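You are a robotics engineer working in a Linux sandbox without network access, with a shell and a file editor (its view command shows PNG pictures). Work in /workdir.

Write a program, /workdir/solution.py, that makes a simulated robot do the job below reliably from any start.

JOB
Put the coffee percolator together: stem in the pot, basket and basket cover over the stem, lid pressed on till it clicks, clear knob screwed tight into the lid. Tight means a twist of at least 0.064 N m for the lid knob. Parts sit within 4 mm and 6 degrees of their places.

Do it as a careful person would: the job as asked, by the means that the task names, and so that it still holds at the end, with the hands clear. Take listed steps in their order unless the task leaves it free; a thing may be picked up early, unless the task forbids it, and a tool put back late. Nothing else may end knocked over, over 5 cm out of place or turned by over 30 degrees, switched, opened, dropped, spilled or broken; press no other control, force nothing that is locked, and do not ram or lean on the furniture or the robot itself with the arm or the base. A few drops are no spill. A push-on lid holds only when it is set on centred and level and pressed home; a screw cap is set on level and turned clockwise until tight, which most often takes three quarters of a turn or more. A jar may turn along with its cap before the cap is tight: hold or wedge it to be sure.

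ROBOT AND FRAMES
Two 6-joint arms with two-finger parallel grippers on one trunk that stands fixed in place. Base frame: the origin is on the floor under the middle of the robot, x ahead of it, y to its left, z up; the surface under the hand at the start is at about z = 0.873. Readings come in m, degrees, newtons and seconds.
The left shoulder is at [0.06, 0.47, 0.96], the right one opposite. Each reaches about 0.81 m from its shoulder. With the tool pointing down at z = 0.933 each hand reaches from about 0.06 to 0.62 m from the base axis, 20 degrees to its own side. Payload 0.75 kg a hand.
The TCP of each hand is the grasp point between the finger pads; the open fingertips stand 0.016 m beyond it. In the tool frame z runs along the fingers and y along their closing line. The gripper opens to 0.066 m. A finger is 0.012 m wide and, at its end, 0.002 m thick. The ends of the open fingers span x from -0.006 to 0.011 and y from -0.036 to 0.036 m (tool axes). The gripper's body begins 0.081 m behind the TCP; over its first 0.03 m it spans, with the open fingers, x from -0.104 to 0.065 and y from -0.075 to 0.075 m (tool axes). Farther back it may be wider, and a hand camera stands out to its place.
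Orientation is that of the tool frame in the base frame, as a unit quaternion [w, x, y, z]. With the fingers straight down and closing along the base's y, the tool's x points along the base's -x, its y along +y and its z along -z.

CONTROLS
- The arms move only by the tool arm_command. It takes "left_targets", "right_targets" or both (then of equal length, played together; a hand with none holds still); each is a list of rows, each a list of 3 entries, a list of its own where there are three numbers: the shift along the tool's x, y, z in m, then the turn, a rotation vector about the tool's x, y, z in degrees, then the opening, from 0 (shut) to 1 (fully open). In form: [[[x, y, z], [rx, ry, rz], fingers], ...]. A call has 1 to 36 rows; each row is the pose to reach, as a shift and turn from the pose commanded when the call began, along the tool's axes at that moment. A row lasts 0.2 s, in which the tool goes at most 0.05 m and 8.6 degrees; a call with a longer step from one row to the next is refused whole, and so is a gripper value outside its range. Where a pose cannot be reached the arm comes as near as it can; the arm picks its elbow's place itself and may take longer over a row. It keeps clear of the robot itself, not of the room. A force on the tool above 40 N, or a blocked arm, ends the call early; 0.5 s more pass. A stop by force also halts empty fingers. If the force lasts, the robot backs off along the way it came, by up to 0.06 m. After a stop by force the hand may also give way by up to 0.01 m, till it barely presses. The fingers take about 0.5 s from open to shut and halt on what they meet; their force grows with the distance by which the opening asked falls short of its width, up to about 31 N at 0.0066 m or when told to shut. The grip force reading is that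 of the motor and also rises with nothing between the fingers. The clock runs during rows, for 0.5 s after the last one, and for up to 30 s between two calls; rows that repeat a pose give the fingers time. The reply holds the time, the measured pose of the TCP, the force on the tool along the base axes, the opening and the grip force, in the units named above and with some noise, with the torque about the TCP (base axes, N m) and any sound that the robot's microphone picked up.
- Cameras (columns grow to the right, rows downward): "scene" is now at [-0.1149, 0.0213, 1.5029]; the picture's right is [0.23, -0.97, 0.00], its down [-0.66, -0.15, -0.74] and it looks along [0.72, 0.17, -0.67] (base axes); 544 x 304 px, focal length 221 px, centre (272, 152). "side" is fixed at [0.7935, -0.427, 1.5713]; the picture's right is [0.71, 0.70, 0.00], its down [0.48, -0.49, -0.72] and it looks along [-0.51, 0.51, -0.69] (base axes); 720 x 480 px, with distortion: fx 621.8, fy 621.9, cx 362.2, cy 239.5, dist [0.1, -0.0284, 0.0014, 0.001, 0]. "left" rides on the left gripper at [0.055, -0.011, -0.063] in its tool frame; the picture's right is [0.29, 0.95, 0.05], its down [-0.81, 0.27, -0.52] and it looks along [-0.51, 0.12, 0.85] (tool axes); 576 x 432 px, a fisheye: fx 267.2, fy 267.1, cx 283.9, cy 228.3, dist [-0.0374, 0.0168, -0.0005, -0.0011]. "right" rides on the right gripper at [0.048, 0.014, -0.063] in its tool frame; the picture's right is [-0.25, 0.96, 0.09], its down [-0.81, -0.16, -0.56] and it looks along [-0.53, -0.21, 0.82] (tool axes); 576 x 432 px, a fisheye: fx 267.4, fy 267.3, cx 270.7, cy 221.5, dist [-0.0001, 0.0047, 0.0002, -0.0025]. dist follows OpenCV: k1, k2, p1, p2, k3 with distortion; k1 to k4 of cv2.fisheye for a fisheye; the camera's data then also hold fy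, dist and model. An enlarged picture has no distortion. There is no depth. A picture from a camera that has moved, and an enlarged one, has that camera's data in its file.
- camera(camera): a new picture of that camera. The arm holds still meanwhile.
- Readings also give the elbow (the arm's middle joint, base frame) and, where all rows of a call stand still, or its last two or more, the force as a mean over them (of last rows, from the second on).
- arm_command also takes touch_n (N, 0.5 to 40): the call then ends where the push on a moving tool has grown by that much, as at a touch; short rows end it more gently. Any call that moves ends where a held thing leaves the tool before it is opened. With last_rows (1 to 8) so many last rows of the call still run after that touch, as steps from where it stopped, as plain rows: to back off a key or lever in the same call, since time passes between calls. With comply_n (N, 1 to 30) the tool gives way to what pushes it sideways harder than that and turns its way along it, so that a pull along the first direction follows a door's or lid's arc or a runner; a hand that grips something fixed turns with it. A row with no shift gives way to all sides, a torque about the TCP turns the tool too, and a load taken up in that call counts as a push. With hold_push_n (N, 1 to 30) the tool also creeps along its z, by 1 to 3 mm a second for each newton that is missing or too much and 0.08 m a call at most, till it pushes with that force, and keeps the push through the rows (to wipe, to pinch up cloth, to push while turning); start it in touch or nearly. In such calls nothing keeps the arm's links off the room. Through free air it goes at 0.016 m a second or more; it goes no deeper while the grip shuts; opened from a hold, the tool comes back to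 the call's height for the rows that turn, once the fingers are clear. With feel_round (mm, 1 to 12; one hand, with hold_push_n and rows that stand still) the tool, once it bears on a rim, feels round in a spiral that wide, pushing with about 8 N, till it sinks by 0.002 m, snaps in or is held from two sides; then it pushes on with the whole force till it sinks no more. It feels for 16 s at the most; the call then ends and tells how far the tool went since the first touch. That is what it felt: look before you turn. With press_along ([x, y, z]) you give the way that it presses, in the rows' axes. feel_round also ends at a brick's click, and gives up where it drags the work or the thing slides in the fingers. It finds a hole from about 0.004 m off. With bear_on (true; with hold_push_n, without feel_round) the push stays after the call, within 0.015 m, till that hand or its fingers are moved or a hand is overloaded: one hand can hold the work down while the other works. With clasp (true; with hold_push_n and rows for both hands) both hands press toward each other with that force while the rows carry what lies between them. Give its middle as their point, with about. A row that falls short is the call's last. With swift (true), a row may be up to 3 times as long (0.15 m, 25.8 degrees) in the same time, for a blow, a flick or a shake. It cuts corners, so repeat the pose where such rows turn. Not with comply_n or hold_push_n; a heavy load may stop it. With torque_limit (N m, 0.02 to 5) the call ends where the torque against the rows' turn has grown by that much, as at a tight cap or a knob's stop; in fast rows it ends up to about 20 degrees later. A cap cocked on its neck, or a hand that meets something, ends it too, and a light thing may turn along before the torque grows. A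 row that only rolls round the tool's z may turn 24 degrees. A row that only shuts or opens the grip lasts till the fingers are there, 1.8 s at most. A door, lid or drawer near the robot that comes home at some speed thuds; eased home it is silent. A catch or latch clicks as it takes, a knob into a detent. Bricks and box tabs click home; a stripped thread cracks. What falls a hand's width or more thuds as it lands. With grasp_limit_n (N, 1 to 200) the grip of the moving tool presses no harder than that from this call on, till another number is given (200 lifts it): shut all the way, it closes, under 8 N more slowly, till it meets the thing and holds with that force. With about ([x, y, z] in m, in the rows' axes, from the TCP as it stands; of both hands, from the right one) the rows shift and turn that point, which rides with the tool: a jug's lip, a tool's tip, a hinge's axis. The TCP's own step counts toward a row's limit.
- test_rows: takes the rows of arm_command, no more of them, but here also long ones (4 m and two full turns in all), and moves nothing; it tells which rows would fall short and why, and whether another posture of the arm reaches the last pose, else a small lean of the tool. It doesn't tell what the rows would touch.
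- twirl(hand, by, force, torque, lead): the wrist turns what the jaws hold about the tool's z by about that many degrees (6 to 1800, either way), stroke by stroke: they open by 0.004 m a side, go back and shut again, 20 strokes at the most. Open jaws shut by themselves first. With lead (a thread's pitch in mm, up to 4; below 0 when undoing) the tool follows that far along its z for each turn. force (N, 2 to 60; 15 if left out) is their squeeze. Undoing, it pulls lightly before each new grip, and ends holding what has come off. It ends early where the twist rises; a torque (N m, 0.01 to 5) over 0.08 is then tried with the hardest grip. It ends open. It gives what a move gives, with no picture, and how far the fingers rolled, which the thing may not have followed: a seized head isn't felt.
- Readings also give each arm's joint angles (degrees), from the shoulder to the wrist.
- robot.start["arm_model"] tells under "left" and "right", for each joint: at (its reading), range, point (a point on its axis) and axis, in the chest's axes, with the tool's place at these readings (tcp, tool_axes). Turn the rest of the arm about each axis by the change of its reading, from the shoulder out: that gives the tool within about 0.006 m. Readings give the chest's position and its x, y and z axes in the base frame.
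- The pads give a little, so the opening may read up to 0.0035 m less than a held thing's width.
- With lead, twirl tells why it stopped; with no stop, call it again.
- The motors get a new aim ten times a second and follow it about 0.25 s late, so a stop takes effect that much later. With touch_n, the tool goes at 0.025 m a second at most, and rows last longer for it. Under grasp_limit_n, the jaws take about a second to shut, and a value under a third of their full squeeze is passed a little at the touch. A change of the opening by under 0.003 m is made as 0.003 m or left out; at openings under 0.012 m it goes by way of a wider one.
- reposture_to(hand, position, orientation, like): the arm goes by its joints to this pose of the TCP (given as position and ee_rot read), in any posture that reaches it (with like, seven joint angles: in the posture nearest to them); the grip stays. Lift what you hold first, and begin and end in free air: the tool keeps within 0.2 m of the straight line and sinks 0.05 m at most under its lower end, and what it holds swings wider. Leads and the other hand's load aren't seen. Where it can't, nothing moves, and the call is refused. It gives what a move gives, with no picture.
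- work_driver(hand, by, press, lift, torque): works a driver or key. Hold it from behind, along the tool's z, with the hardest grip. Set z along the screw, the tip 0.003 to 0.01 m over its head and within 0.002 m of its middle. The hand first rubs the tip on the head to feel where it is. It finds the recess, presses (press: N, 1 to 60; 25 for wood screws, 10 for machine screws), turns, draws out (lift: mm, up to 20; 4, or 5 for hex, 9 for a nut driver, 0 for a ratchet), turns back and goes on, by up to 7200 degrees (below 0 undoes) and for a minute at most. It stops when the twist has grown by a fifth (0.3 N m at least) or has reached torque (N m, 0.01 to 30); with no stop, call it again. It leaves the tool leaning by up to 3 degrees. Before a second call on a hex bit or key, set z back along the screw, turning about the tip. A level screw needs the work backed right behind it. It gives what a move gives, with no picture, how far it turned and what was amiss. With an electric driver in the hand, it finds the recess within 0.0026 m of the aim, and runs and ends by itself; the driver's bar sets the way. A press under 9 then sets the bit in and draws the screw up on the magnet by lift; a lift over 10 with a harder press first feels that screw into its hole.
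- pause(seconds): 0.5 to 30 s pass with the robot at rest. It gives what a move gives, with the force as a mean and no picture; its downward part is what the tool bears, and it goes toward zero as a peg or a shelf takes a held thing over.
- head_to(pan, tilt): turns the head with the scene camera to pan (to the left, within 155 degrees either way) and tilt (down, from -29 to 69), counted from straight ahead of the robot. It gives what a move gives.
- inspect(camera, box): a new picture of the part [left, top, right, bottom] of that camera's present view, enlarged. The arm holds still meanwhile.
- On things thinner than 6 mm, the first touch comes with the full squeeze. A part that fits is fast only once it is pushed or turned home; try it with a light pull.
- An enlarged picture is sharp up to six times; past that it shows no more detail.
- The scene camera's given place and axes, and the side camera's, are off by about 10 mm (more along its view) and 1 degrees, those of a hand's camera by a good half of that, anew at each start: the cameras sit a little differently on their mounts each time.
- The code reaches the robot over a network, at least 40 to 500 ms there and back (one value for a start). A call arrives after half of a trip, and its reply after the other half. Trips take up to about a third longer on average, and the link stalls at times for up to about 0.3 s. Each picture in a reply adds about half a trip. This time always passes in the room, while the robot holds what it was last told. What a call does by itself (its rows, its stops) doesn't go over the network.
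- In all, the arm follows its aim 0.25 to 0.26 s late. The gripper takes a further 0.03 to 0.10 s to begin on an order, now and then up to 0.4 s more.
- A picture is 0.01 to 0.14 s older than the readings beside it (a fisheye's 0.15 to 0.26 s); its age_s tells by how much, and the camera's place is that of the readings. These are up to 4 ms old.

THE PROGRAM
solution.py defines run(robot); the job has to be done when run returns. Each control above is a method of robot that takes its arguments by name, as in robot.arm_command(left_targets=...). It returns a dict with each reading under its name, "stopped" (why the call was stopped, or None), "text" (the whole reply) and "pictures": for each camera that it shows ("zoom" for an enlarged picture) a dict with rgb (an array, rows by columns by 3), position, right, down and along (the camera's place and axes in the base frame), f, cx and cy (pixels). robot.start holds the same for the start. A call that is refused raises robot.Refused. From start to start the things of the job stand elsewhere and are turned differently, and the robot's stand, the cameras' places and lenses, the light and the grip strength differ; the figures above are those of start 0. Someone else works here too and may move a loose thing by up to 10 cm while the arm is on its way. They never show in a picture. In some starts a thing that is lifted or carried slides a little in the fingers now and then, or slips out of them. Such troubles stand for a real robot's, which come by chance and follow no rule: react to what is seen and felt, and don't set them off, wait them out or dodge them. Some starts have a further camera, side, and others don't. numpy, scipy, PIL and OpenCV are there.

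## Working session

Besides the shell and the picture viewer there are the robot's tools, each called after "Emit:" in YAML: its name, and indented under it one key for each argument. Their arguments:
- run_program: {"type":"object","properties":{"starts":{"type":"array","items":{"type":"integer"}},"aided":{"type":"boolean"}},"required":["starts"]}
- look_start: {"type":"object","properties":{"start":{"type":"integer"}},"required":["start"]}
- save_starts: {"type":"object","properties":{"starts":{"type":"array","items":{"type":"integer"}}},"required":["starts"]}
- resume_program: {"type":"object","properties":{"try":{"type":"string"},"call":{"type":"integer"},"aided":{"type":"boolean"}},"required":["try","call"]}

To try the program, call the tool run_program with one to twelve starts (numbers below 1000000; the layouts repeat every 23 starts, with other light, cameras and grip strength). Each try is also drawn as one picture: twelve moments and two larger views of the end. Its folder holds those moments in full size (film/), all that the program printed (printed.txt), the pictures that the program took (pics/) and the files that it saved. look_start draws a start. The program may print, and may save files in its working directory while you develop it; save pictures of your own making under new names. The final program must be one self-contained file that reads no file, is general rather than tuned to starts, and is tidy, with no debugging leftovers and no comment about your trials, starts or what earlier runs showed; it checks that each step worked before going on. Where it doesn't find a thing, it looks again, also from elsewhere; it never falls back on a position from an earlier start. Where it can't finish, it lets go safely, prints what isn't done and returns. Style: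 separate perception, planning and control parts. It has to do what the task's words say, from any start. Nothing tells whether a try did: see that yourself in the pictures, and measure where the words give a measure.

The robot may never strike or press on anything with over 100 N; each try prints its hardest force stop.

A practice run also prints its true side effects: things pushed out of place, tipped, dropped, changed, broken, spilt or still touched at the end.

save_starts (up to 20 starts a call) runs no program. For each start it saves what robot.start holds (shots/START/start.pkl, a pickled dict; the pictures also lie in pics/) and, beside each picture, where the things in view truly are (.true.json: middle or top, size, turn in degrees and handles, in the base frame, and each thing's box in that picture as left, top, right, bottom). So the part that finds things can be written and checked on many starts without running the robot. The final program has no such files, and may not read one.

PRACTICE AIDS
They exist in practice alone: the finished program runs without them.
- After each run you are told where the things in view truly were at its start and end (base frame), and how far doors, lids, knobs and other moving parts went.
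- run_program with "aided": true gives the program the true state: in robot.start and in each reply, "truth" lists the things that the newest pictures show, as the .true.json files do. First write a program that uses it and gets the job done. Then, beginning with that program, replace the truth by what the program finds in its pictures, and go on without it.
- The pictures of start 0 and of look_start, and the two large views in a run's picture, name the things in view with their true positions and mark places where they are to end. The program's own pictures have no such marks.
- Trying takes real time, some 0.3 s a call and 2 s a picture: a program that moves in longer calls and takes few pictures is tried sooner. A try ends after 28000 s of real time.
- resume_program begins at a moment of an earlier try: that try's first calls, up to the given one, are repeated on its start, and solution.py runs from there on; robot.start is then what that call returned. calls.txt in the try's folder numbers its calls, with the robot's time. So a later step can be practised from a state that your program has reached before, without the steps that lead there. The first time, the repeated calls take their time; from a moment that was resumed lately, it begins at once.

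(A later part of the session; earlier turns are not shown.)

View /workdir/view/h0.png

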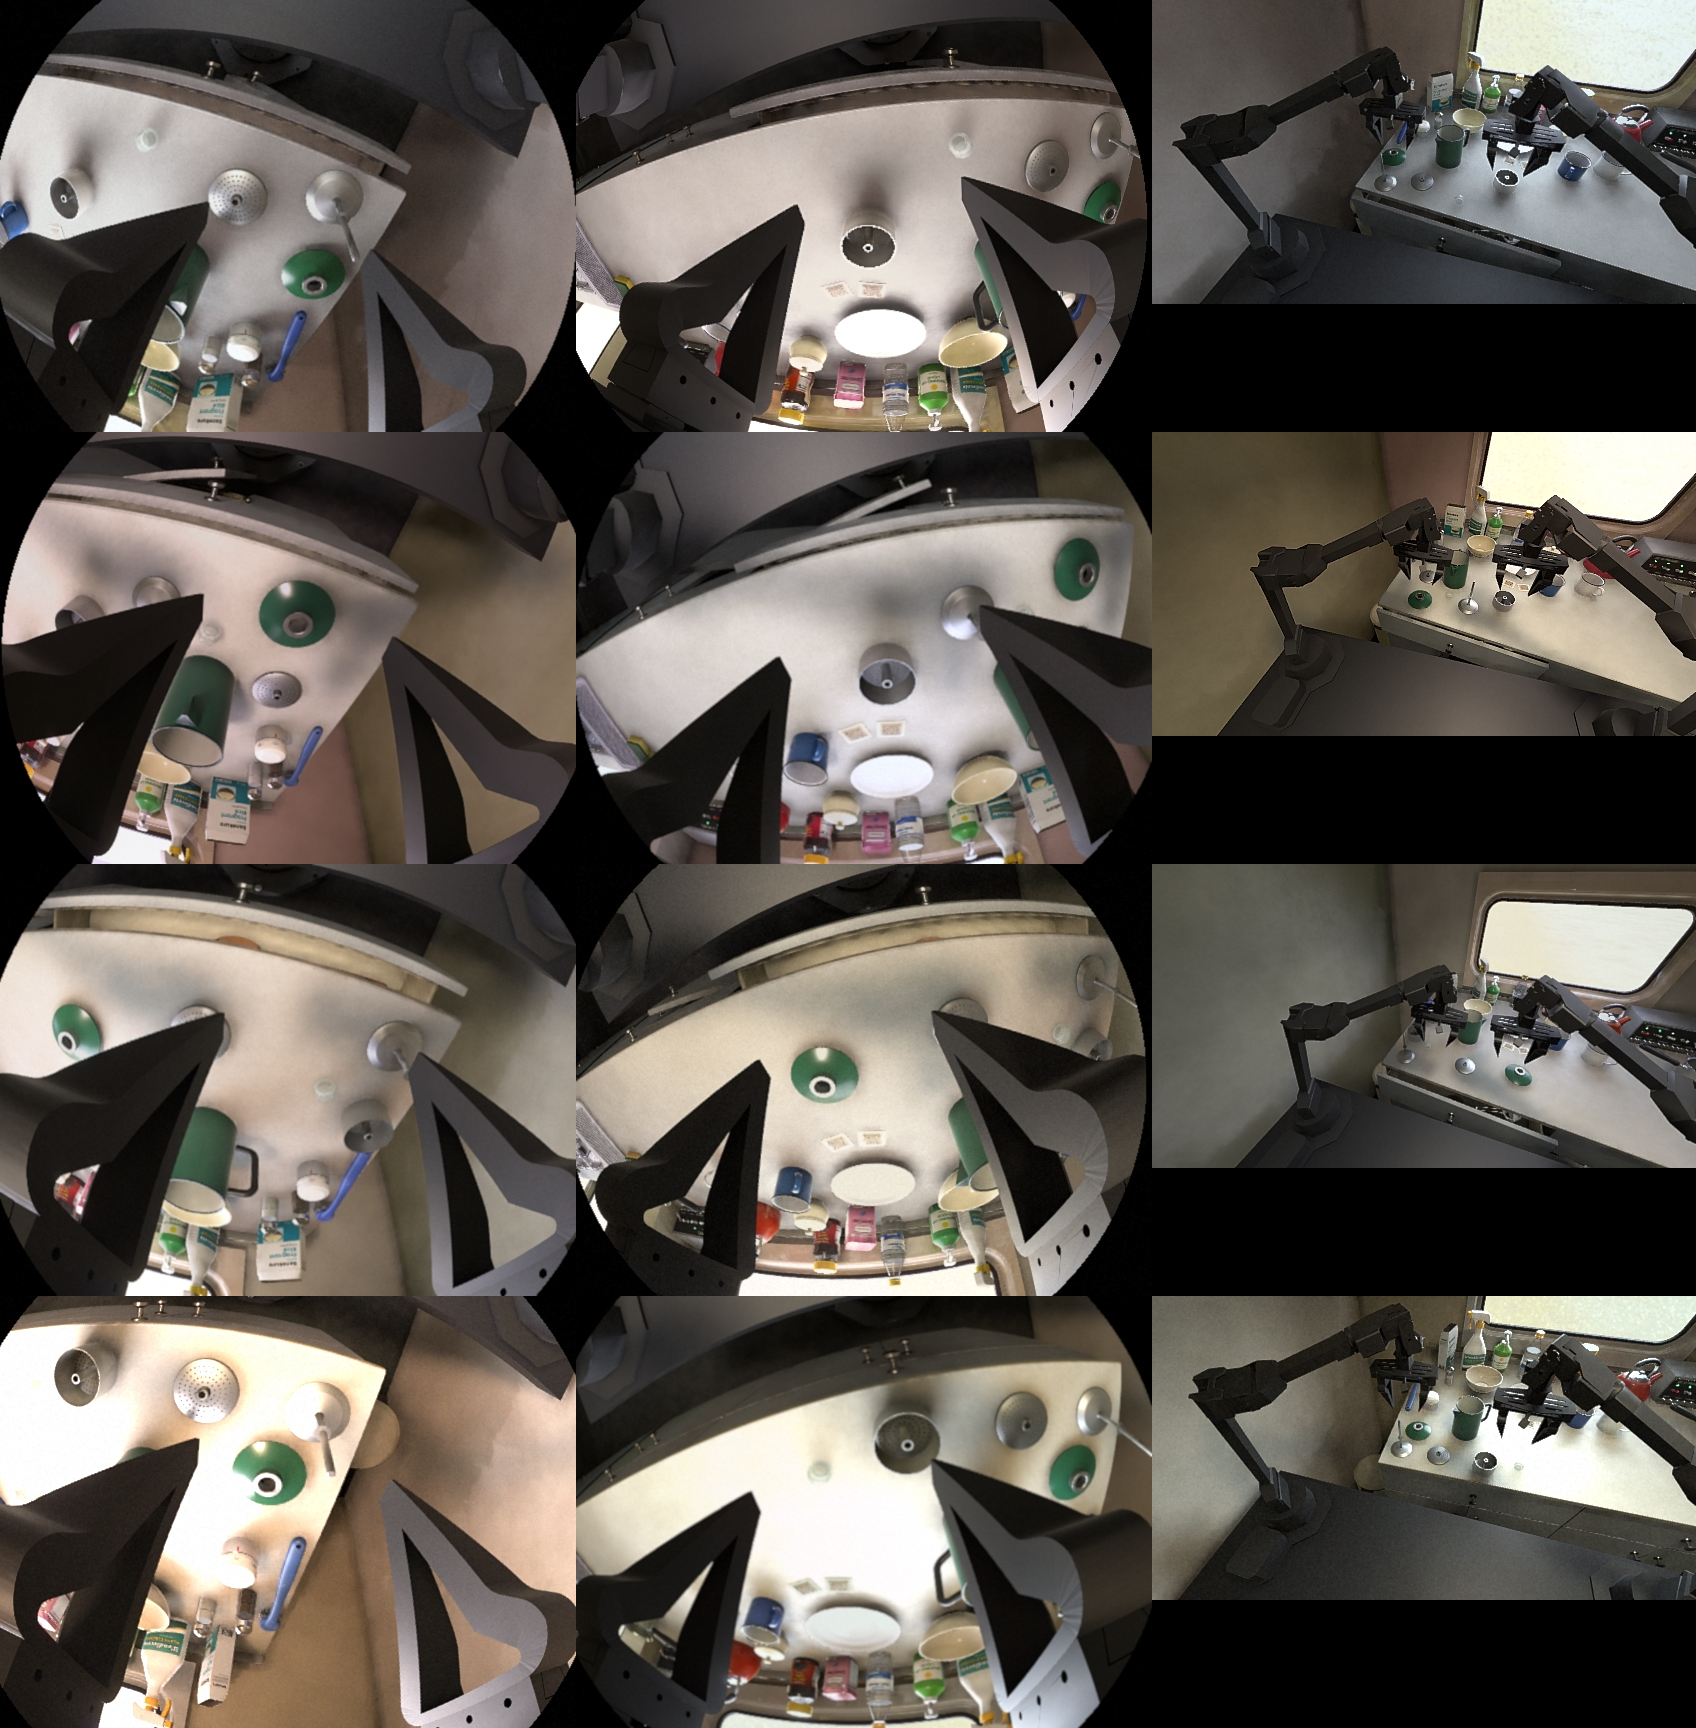

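View /workdir/view/h1.png

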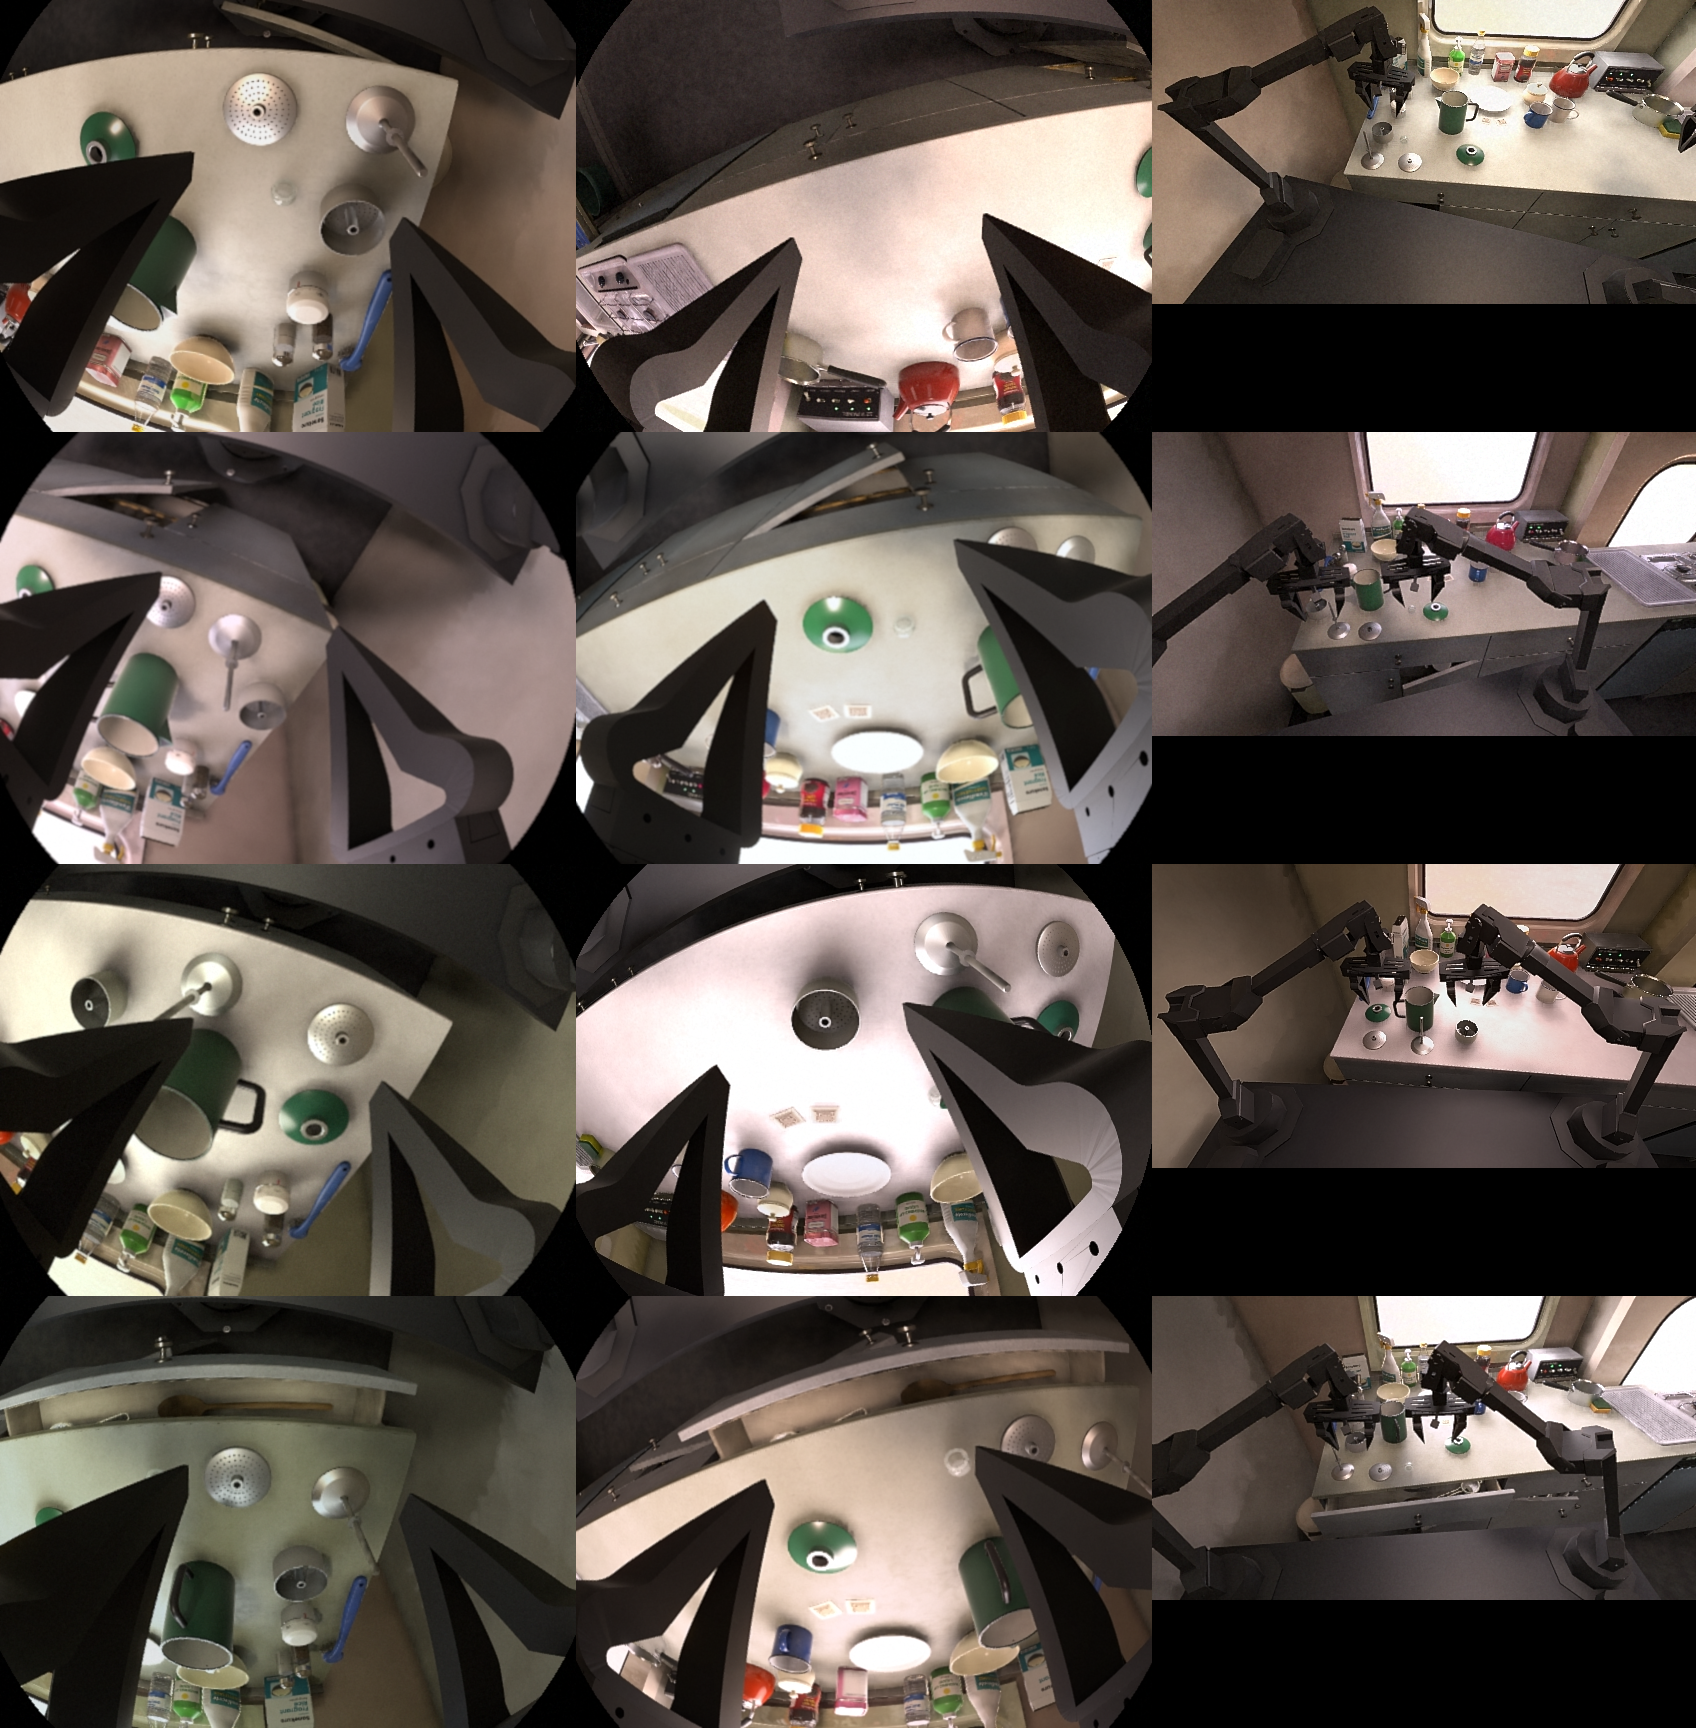

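```bash
cd /workdir; cat > dev/explib.py <<'E'
import numpy as np, cv2, pickle, time
from scipy.spatial.transform import Rotation as Rot
NAMES={'percolator pot':'pot','percolator stem':'stem','percolator basket':'basket','basket cover':'cover','percolator lid':'lid','lid knob':'knob'}
def quat(q): return Rot.from_quat(list(q[1:])+[q[0]]).as_matrix()
def project(p,X):
    X=np.atleast_2d(X)-p['position']; x,y,z=X@p['right'],X@p['down'],X@p['along']
    m=p.get('model'); fy=p.get('fy',p['f'])
    if m=='fisheye':
        r=np.hypot(x,y)+1e-12; t=np.arctan2(r,z); k=p['dist']; td=t*(1+k[0]*t**2+k[1]*t**4+k[2]*t**6+k[3]*t**8); a,b=x/r*td,y/r*td
    else:
        a,b=x/z,y/z
        if m=='radial':
            k=p['dist']; r2=a*a+b*b; s=1+k[0]*r2+k[1]*r2*r2; a,b=a*s,b*s
    return np.c_[p['f']*a+p['cx'],fy*b+p['cy']]
class Bot:
    def __init__(s,robot):
        s.r=robot; s.last=robot.start; s.grip={'left':1.,'right':1.}; s.log=[]; s.T={}; s.note(robot.start,'start')
    def note(s,r,tag):
        if 'left_position' in r: s.last=r
        for t in r.get('truth') or []:
            if isinstance(t,dict) and t['name'] in NAMES: s.T[NAMES[t['name']]]=t
        s.log.append((tag,r)); return r
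    def pose(s,h): return np.array(s.last[h+'_position']),quat(s.last[h+'_ee_rot'])
    def rel(s,h,dp,dr=(0,0,0),step=0.03,rstep=7,hold=0,**kw):
        p,R=s.pose(h); dp=R.T@np.array(dp,float); dr=R.T@np.array(dr,float)
        n=int(max(1,np.ceil(np.linalg.norm(dp)/step),np.ceil(np.linalg.norm(dr)/rstep)))
        rows=[[list(dp*k/n),list(dr*k/n),s.grip[h]] for k in range(1,n+1)]; rows+=rows[-1:]*hold
        return s.note(s.r.arm_command(**{h+'_targets':rows},**kw),'move')
    def goto(s,h,P,R=None,**kw):
        p,R0=s.pose(h); dr=np.zeros(3) if R is None else Rot.from_matrix(R@R0.T).as_rotvec(degrees=True)
        r=s.rel(h,np.array(P)-p,dr,**kw); p,R0=s.pose(h)
        print('goto',h,np.round(P,4),'err mm',np.round((p-P)*1e3,1),'deg',None if R is None else np.round(Rot.from_matrix(R0@R.T).as_rotvec(degrees=True),1),r['stopped'],r[h+'_joint angles'],r[h+'_contact_force'],list(r['pictures']))
        return r
    def cam(s,c,tag='cam'): return s.note(s.r.camera(camera=c),tag)['pictures'][c]
    def zoom(s,c,box,tag='zoom'): return s.note(s.r.inspect(camera=c,box=[int(round(b)) for b in box]),tag)
    def save(s): pickle.dump(s.log,open('log.pkl','wb'))
def toolR(yaw,tilt=0):
    return Rot.from_euler('z',yaw,degrees=True).as_matrix()@Rot.from_euler('y',-tilt,degrees=True).as_matrix()@np.diag([-1.,1,-1])
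E
cat dev/explib.py > solution.py; cat >> solution.py <<'E'
def run(robot):
    b=Bot(robot); print(robot.start['truth']); print([a for a in dir(robot) if not a.startswith('_')])
    p=robot.start['pictures']['side']
    for k,t in list(b.T.items()):
        c=project(p,t['centre'])[0]; w=max(40,max(t['size'])*p['f']/np.linalg.norm(p['position']-t['centre'])*0.7)
        t0=time.time(); r=b.zoom('side',[c[0]-w,c[1]-w,c[0]+w,c[1]+w],k); print(time.time()-t0)
        print(k,c,w,r['text'],{a:(v if a!='rgb' else v.shape) for a,v in r['pictures']['zoom'].items()},list(r))
    t0=time.time(); r=b.goto('right',[0.40,-0.2,1.0],toolR(45)); print(time.time()-t0,r['text'],list(r))
    r=b.goto('right',[0.445,-0.145,0.96],toolR(45))
    r=b.goto('right',[0.445,-0.145,0.96],toolR(45))
    t0=time.time(); p=b.cam('right'); print(time.time()-t0,b.log[-1][1]['text'])
    c=project(p,b.T['basket']['centre'])[0]
    for w,h in [(100,100),(60,40),(20,20)]:
        r=b.zoom('right',[c[0]-w,c[1]-h,c[0]+w,c[1]+h]); print(c,r['text'],{a:(v if a!='rgb' else v.shape) for a,v in r['pictures']['zoom'].items()})
    r=b.zoom('right',[0,0,576,432]); print(c,r['text'],{a:(v if a!='rgb' else v.shape) for a,v in r['pictures']['zoom'].items()})
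    print(robot.test_rows(right_targets=[[[0,0,-0.1],[0,0,0],1],[[-0.5,0,-0.1],[0,0,0],1]]))
    b.save()
E
```

```text
(no output)
```

Emit:
run_program:
  starts: [0]
  aided: true

```text
start 0: the program ran to its end; ended at 9 s after 15 calls; force stops 0; side effects: none; picture: runs/003_start0/film.png
truly, at the start (base frame, m): percolator pot middle [0.541, 0.065, 0.941], turned -45.0 degrees; percolator stem middle [0.358, 0.275, 0.945], turned -163.0 degrees; percolator basket middle [0.449, -0.141, 0.896], turned 26.0 degrees; basket cover middle [0.395, 0.148, 0.883], turned -98.0 degrees; percolator lid middle [0.489, 0.288, 0.89], turned -48.0 degrees; lid knob middle [0.339, 0.007, 0.888], turned 55.0 degrees; tea bag middle [0.582, -0.167, 0.877]; tea strainer middle [0.342, -0.152, 0.735], turned -86.0 degrees; tea bag middle [0.572, -0.231, 0.877]; wooden spoon middle [0.343, 0.15, 0.72], turned -94.0 degrees; dial middle [0.667, 0.213, 0.921], turned to 0.0 degrees (shut 0.0, open 355.0); utensil drawer middle [0.419, 0.024, 0.744], slid to 0.0425 (shut 0.0, open 0.36); kitchen timer middle [0.667, 0.213, 0.891], turned -82.0 degrees
truly, at the end (base frame, m): percolator pot middle [0.541, 0.065, 0.941], turned -45.0 degrees; percolator stem middle [0.358, 0.275, 0.945], turned -163.0 degrees; percolator basket middle [0.449, -0.141, 0.896], turned 26.0 degrees; basket cover middle [0.395, 0.148, 0.883], turned -98.0 degrees; percolator lid middle [0.489, 0.288, 0.89], turned -48.0 degrees; lid knob middle [0.339, 0.007, 0.888], turned 55.0 degrees; tea bag middle [0.582, -0.167, 0.877]; tea bag middle [0.572, -0.231, 0.877]; tea strainer middle [0.342, -0.152, 0.735], turned -86.0 degrees; enamel mug middle [0.551,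 -0.372, 0.912], turned 152.0 degrees; utensil drawer middle [0.419, 0.024, 0.744], slid to 0.0425 (shut 0.0, open 0.36); side plate middle [0.716, -0.176, 0.883], turned -130.0 degrees; cereal bowl middle [0.749, 0.018, 0.909], turned -66.0 degrees; sugar bowl lid middle [0.747, -0.356, 0.95], turned -98.0 degrees; sugar bowl middle [0.747, -0.356, 0.906], turned -98.0 degrees; wooden spoon middle [0.343, 0.15, 0.72], turned -94.0 degrees
truly, parts that move: dial turns from 0 (shut) to 355 (open) degrees: 0 at the start, 0 to 0 on the way, 0 at the end; utensil drawer slides from 0 (shut) to 360 (open) mm: 42.5 at the start, 42.5 to 42.5 on the way, 42.5 at the end
_top_z': [0.873, 1.009], 'handles': [[0.594, 0.013, 0.955]]}, {'name': 'percolator stem', 'centre': [0.358, 0.275, 0.945], 'size': [0.079, 0.079, 0.143], 'yaw': -163.0, 'tilt': 0, 'foot_top_z': [0.873, 1.016]}, {'name': 'percolator basket', 'centre': [0.449, -0.141, 0.896], 'size': [0.077, 0.077, 0.044], 'yaw': 26.0, 'tilt': 0, 'foot_top_z': [0.873, 0.918]}, {'name': 'basket cover', 'centre': [0.395, 0.148, 0.883], 'size': [0.084, 0.084, 0.019], 'yaw': -98.0, 'tilt': 0, 'foot_top_z': [0.873, 0.893]}, {'name': 'percolator lid', 'centre': [0.489, 0.288, 0.89], 'size': [0.1, 0.1, 0.033], 'yaw': -48.0, 'tilt': 0, 'foot_top_z': [0.873, 0.906]}, {'name': 'lid knob', 'centre': [0.339, 0.007, 0.888], 'size': [0.031, 0.031, 0.029], 'yaw': 55.0, 'tilt': 0, 'foot_top_z': [0.873, 0.902]}, {'name': 'tea bag', 'centre': [0.582, -0.167, 0.877], 'corners': [[0.601, -0.153, 0.876], [0.574, -0.145, 0.876], [0.563, -0.18, 0.876], [0.59, -0.189, 0.877]], 'top_z': 0.88}, {'name': 'tea bag', 'centre': [0.572, -0.231, 0.877], 'corners': [[0.589, -0.247, 0.877], [0.583, -0.21, 0.876], [0.556, -0.215, 0.876], [0.561, -0.251, 0.876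]], 'top_z': 0.88}, {'name': 'tea strainer', 'centre': [0.342, -0.152, 0.735], 'size': [0.176, 0.062, 0.045], 'yaw': -86.0, 'tilt': 0, 'foot_top_z': [0.712, 0.757], 'handles': [[0.339, -0.114, 0.726]]}, {'name': 'enamel mug', 'centre': [0.551, -0.372, 0.912], 'size': [0.114, 0.083, 0.077], 'yaw': 152.0, 'tilt': 0, 'foot_top_z': [0.873, 0.951], 'handles': [[0.503, -0.345, 0.923]]}, {'name': 'utensil drawer', 'centre': [0.419, 0.024, 0.744], 'handles': [[0.222, 0.044, 0.773]], 'moves': 'slides', 'axis': [-0.99, 0.1, 0.0], 'now': 0.0425, 'shut_open': [0.0, 0.36]}, {'name': 'side plate', 'centre': [0.716, -0.176, 0.883], 'size': [0.197, 0.194, 0.02], 'yaw': -130.0, 'tilt': 0, 'foot_top_z': [0.873, 0.894]}, {'name': 'cereal bowl', 'centre': [0.749, 0.018, 0.909], 'size': [0.15, 0.147, 0.071], 'yaw': -66.0, 'tilt': 0, 'foot_top_z': [0.873, 0.944]}, {'name': 'sugar bowl lid', 'centre': [0.747, -0.356, 0.95], 'size': [0.078, 0.078, 0.036], 'yaw': -98.0, 'tilt': 0, 'foot_top_z': [0.932, 0.968], 'handles': [[0.747, -0.356, 0.963]]}, {'name': 'sugar bowl', 'centre': [0.747, -0.356, 0.906], 'size': [0.09, 0.09, 0.065], 'yaw': -98.0, 'tilt': 0, 'foot_top_z': [0.873, 0.939]}, {'name': 'wooden spoon', 'centre': [0.343, 0.15, 0.72], 'size': [0.291, 0.047, 0.015], 'yaw': -94.0, 'tilt': 0, 'foot_top_z': [0.712, 0.727], 'handles': [[0.347, 0.207, 0.719]]}], 'pictures': {}}
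```

```bash
cd /workdir; ls -R runs/003_start0 | head -70 | tr '\n' ' '; cat runs/003_start0/calls.txt | cut -c1-200; cut -c1-700 runs/003_start0/printed.txt | sed -n '2,12p;25,200p'
```

```text
runs/003_start0: calls.txt film film.png log.pkl pics printed.txt solution.py  runs/003_start0/film: 00_0s.png 01_0s.png 02_0s.png 03_6s.png 04_6s.png 05_6s.png 06_6s.png 07_6s.png 08_6s.png 09_9s.png 10_9s.png 11_9s.png  runs/003_start0/pics: 000_left.json 000_left.png 000_right.json 000_right.png 000_scene.json 000_scene.png 000_side.json 000_side.png 001_zoom.json 001_zoom.png 002_zoom.json 002_zoom.png 003_zoom.json 003_zoom.png 004_zoom.json 004_zoom.png 005_zoom.json 005_zoom.png 006_zoom.json 006_zoom.png 011_right.json 011_right.png 012_zoom.json 012_zoom.png 013_zoom.json 013_zoom.png 014_zoom.json 014_zoom.png 015_zoom.json 015_zoom.png 1 0.2 s inspect
2 0.5 s inspect
3 0.9 s inspect
4 1.2 s inspect
5 1.6 s inspect
6 1.9 s inspect
7 4.4 s arm_command
8 5.9 s arm_command
9 6.9 s arm_command
10 7.1 s camera
11 7.5 s inspect
12 7.9 s inspect
13 8.2 s inspect
14 8.6 s inspect
15 9.0 s test_rows
['Refused', 'start']
0.8220481872558594
pot [488.31307506 308.32839594] 85.64946719104147 2.84 times; it has an f, cx and cy of its own {'position': array([ 0.7935, -0.427 ,  1.5713]), 'right': array([0.7131, 0.7011, 0.    ]), 'down': array([ 0.485 , -0.4933, -0.7221]), 'along': array([-0.5062,  0.5149, -0.6918]), 'f': 1765.4, 'cx': 5.4, 'cy': 46.8, 'age_s': 0.089, 'rgb': (482, 720, 3)} ['stopped', 'text', '2.84 times; it has an f, cx and cy of its own', 'truth', 'pictures']
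0.7729001045227051
stem [473.91029472 174.74379529] 60.039622097293126 4.03 times; it has an f, cx and cy of its own {'position': array([ 0.7935, -0.427 ,  1.5713]), 'right': array([0.7131, 0.7011, 0.    ]), 'down': array([ 0.485 , -0.4933, -0.7221]), 'along': array([-0.5062,  0.5149, -0.6918]), 'f': 2508.0, 'cx': -87.7, 'cy': 500.0, 'age_s': 0.093, 'rgb': (482, 720, 3)} ['stopped', 'text', '4.03 times; it has an f, cx and cy of its own', 'truth', 'pictures']
0.7624630928039551
basket [326.41826784 381.7577476 ] 41.363761050830405 5.90 times; it has an f, cx and cy of its own {'position': array([ 0.7935, -0.427 ,  1.5713]), 'right': array([0.7131, 0.7011, 0.    ]), 'down': array([ 0.485 , -0.4933, -0.7221]), 'along': array([-0.5062,  0.5149, -0.6918]), 'f': 3666.7, 'cx': 569.7, 'cy': -589.8, 'age_s': 0.087, 'rgb': (482, 720, 3)} ['stopped', 'text', '5.90 times; it has an f, cx and cy of its own', 'truth', 'pictures']
0.7994072437286377
cover [438.26485268 252.3549981 ] 40 6.03 times; it has an f, cx and cy of its own {'position': array([ 0.7935, -0.427 ,  1.5713]), 'right': array([0.7131, 0.7011, 0.    ]), 'down': array([ 0.485 , -0.4933, -0.7221]), 'along': array([-0.5062,  0.5149, -0.6918]), 'f': 3750.8, 'cx': -95.8, 'cy': 165.8, 'age_s': 0.104, 'rgb': (482, 720, 3)} ['stopped', 'text', '6.03 times; it has an f, cx and cy of its own', 'truth', 'pictures']
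0.7205207347869873
lid [541.44002116 234.18449248] 42.1152868331661 5.77 times; it has an f, cx and cy of its own {'position': array([ 0.7935, -0.427 ,  1.5713]), 'right': array([0.7131, 0.7011, 0.    ]), 'down': array([ 0.485 , -0.4933, -0.7221]), 'along': array([-0.5062,  0.5149, -0.6918]), 'f': 3589.7, 'cx': -664.9, 'cy': 272.7, 'age_s': 0.088, 'rgb': (482, 720, 3)} ['stopped', 'text', '5.77 times; it has an f, cx and cy of its own', 'truth', 'pictures']
right_position: [0.4004, -0.1982, 1.0044]
right_ee_rot: [0.005, -0.38, 0.925, 0.005]
right_contact_force: [1.1, 0.7, 1.6]
right_wrist_torque: [-0.06, -0.02, -0.07]
right_finger_gap: 0.066
right_gripper_force: 0.0
right_joint angles: [38.5, 14.9, 0.0, 80.9, 0.4, 83.5, -6.4]
right_elbow: [0.165, -0.3859, 1.235]
right joints allow a turn about the tool's z of: [180.0, -160.0]
chest position: [0.0, -0.0, 0.96]
chest axes: [[1.0, 0.0, 0.0], [0.0, 1.0, 0.0], [0.0, 0.0, 1.0]]
head pan, tilt: [13.0, 42.3] ['stopped', 'text', 'time', 'left_position', 'left_ee_rot', 'left_contact_force', 'left_wrist_torque', 'left_finger_gap', 'left_gripper_force', 'left_joint angles', 'left_elbow', 'right_position', 'right_ee_rot', 'right_contact_force', 'right_wrist_torque', 'right_finger_gap', 'right_gripper_force', 'right_joint angles', 'right_elbow', "right joints allow a turn about the tool's z of", 'chest position', 'chest axes', 'head pan, tilt', 'truth', 'pictures']
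goto right [ 0.445 -0.145  0.96 ] err mm [-1.2 -4.2 -4.6] deg [-0.5  0.7  0.2] None [39.9, 30.8, 0.0, 65.3, 0.1, 84.8, -5.4] [-5.7, -5.5, -1.5] []
goto right [ 0.445 -0.145  0.96 ] err mm [ 1.3 -0.1  0.1] deg [0.1 0.  0.2] None [40.1, 31.2, 0.0, 63.8, 0.1, 85.1, -5.2] [-5.7, -5.0, -2.0] []
0.9118938446044922 taken
[292.89736868 172.26568584] 2.41 times; it has an f, cx and cy of its own {'position': array([ 0.4022, -0.1692,  1.0221]), 'right': array([-0.5108,  0.8551, -0.0882]), 'down': array([0.6856, 0.4672, 0.5583]), 'along': array([ 0.5186,  0.2248, -0.825 ]), 'f': 645.0, 'cx': 216.4, 'cy': 441.0, 'age_s': 0.236, 'rgb': (576, 576, 3)}
[292.89736868 172.26568584] 4.50 times; it has an f, cx and cy of its own {'position': array([ 0.4022, -0.1692,  1.0221]), 'right': array([-0.5108,  0.8551, -0.0882]), 'down': array([0.6856, 0.4672, 0.5583]), 'along': array([ 0.5186,  0.2248, -0.8249]), 'f': 1204.3, 'cx': 177.7, 'cy': 526.0, 'age_s': 0.23, 'rgb': (576, 576, 3)}
[292.89736868 172.26568584] 8.04 times; it has an f, cx and cy of its own {'position': array([ 0.4022, -0.1692,  1.0221]), 'right': array([-0.5108,  0.8551, -0.0882]), 'down': array([0.6856, 0.4672, 0.5583]), 'along': array([ 0.5186,  0.2248, -0.8249]), 'f': 2148.8, 'cx': 103.4, 'cy': 695.1, 'age_s': 0.224, 'rgb': (576, 576, 3)}
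[292.89736868 172.26568584] 0.50 times; it has an f, cx and cy of its own {'position': array([ 0.4022, -0.1692,  1.0221]), 'right': array([-0.5108,  0.8551, -0.0882]), 'down': array([0.6856, 0.4672, 0.5583]), 'along': array([ 0.5186,  0.2248, -0.8249]), 'f': 134.3, 'cx': 287.8, 'cy': 287.8, 'age_s': 0.238, 'rgb': (576, 576, 3)}
{'stopped': None, 'text': 'right hand would fall short: row 2 (row 2: the arm is stretched; short by 0.478 m and 0.0 degrees; no clear posture reaches the last pose from here)', 'right hand would fall short': 'row 2 (row 2: the arm is stretched; short by 0.478 m and 0.0 degrees; no clear posture reaches the last pose from here)', 'truth': [{'name': 'percolator pot', 'centre': [0.541, 0.065, 0.941], 'size': [0.165, 0.104, 0.135], 'yaw': -45.0, 'tilt': 0, 'foot_top_z': [0.873, 1.009], 'handles': [[0.594, 0.013, 0.955]]}, {'name': 'percolator stem', 'centre': [0.358, 0.275, 0.945], 'size': [0.079, 0.079, 0.143], 'yaw': -163.0, 'tilt': 0, 'foot_top_z': [0.873, 1.016]}, {'name': 'percolator baske
```

View /workdir/runs/003_start0/film.png

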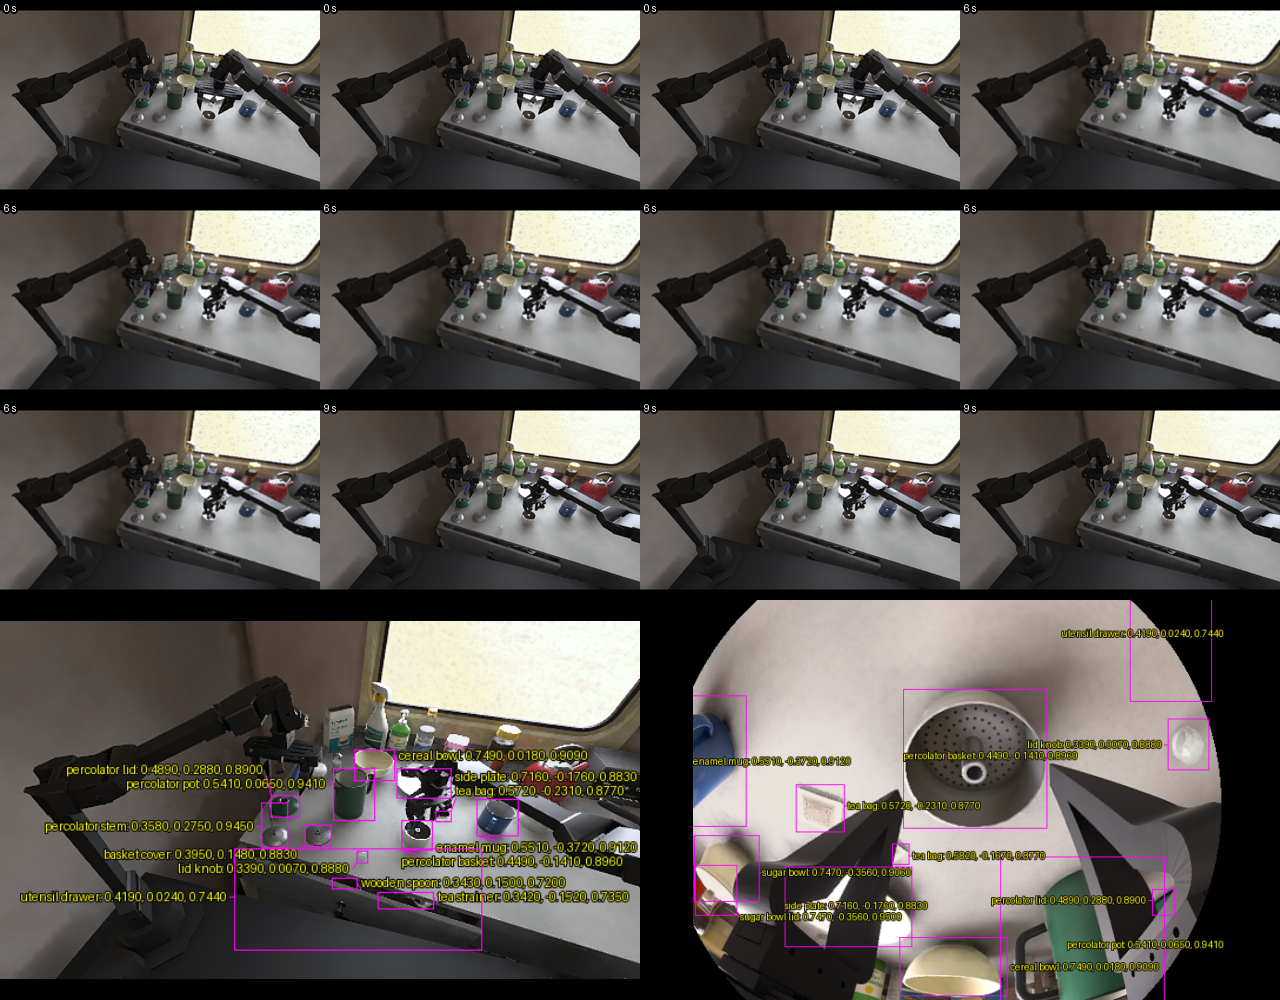

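```bash
cd /workdir; cat > dev/mont.py <<'E'
import sys,cv2,numpy as np
def mont(ims,cols,w,out,labels=None,h=None):
    ims=[cv2.imread(i) if isinstance(i,str) else i for i in ims]
    h=h or max(int(round(i.shape[0]*w/i.shape[1])) for i in ims); T=[]
    for k,i in enumerate(ims):
        if i.ndim==2: i=cv2.cvtColor(i,cv2.COLOR_GRAY2BGR)
        s=min(w/i.shape[1],h/i.shape[0]); j=cv2.resize(i,None,fx=s,fy=s,interpolation=cv2.INTER_AREA if s<1 else cv2.INTER_CUBIC)[:h,:w]
        t=np.zeros((h,w,3),np.uint8); t[:j.shape[0],:j.shape[1]]=j
        if labels: cv2.putText(t,str(labels[k]),(3,14),0,0.45,(0,0,0),3); cv2.putText(t,str(labels[k]),(3,14),0,0.45,(0,255,255),1)
        T.append(t)
    while len(T)%cols: T.append(np.zeros_like(T[0]))
    cv2.imwrite(out,np.vstack([np.hstack(T[r:r+cols]) for r in range(0,len(T),cols)]))
if __name__=='__main__':
    mont(sys.argv[3:],int(sys.argv[1]),int(sys.argv[2]),'/workdir/view/m.png',[a.split('/')[-1] for a in sys.argv[3:]])
E
python3 dev/mont.py 3 560 runs/003_start0/pics/00[1-6]_zoom.png runs/003_start0/pics/01[245]_zoom.png
```

```text
(no output)
```

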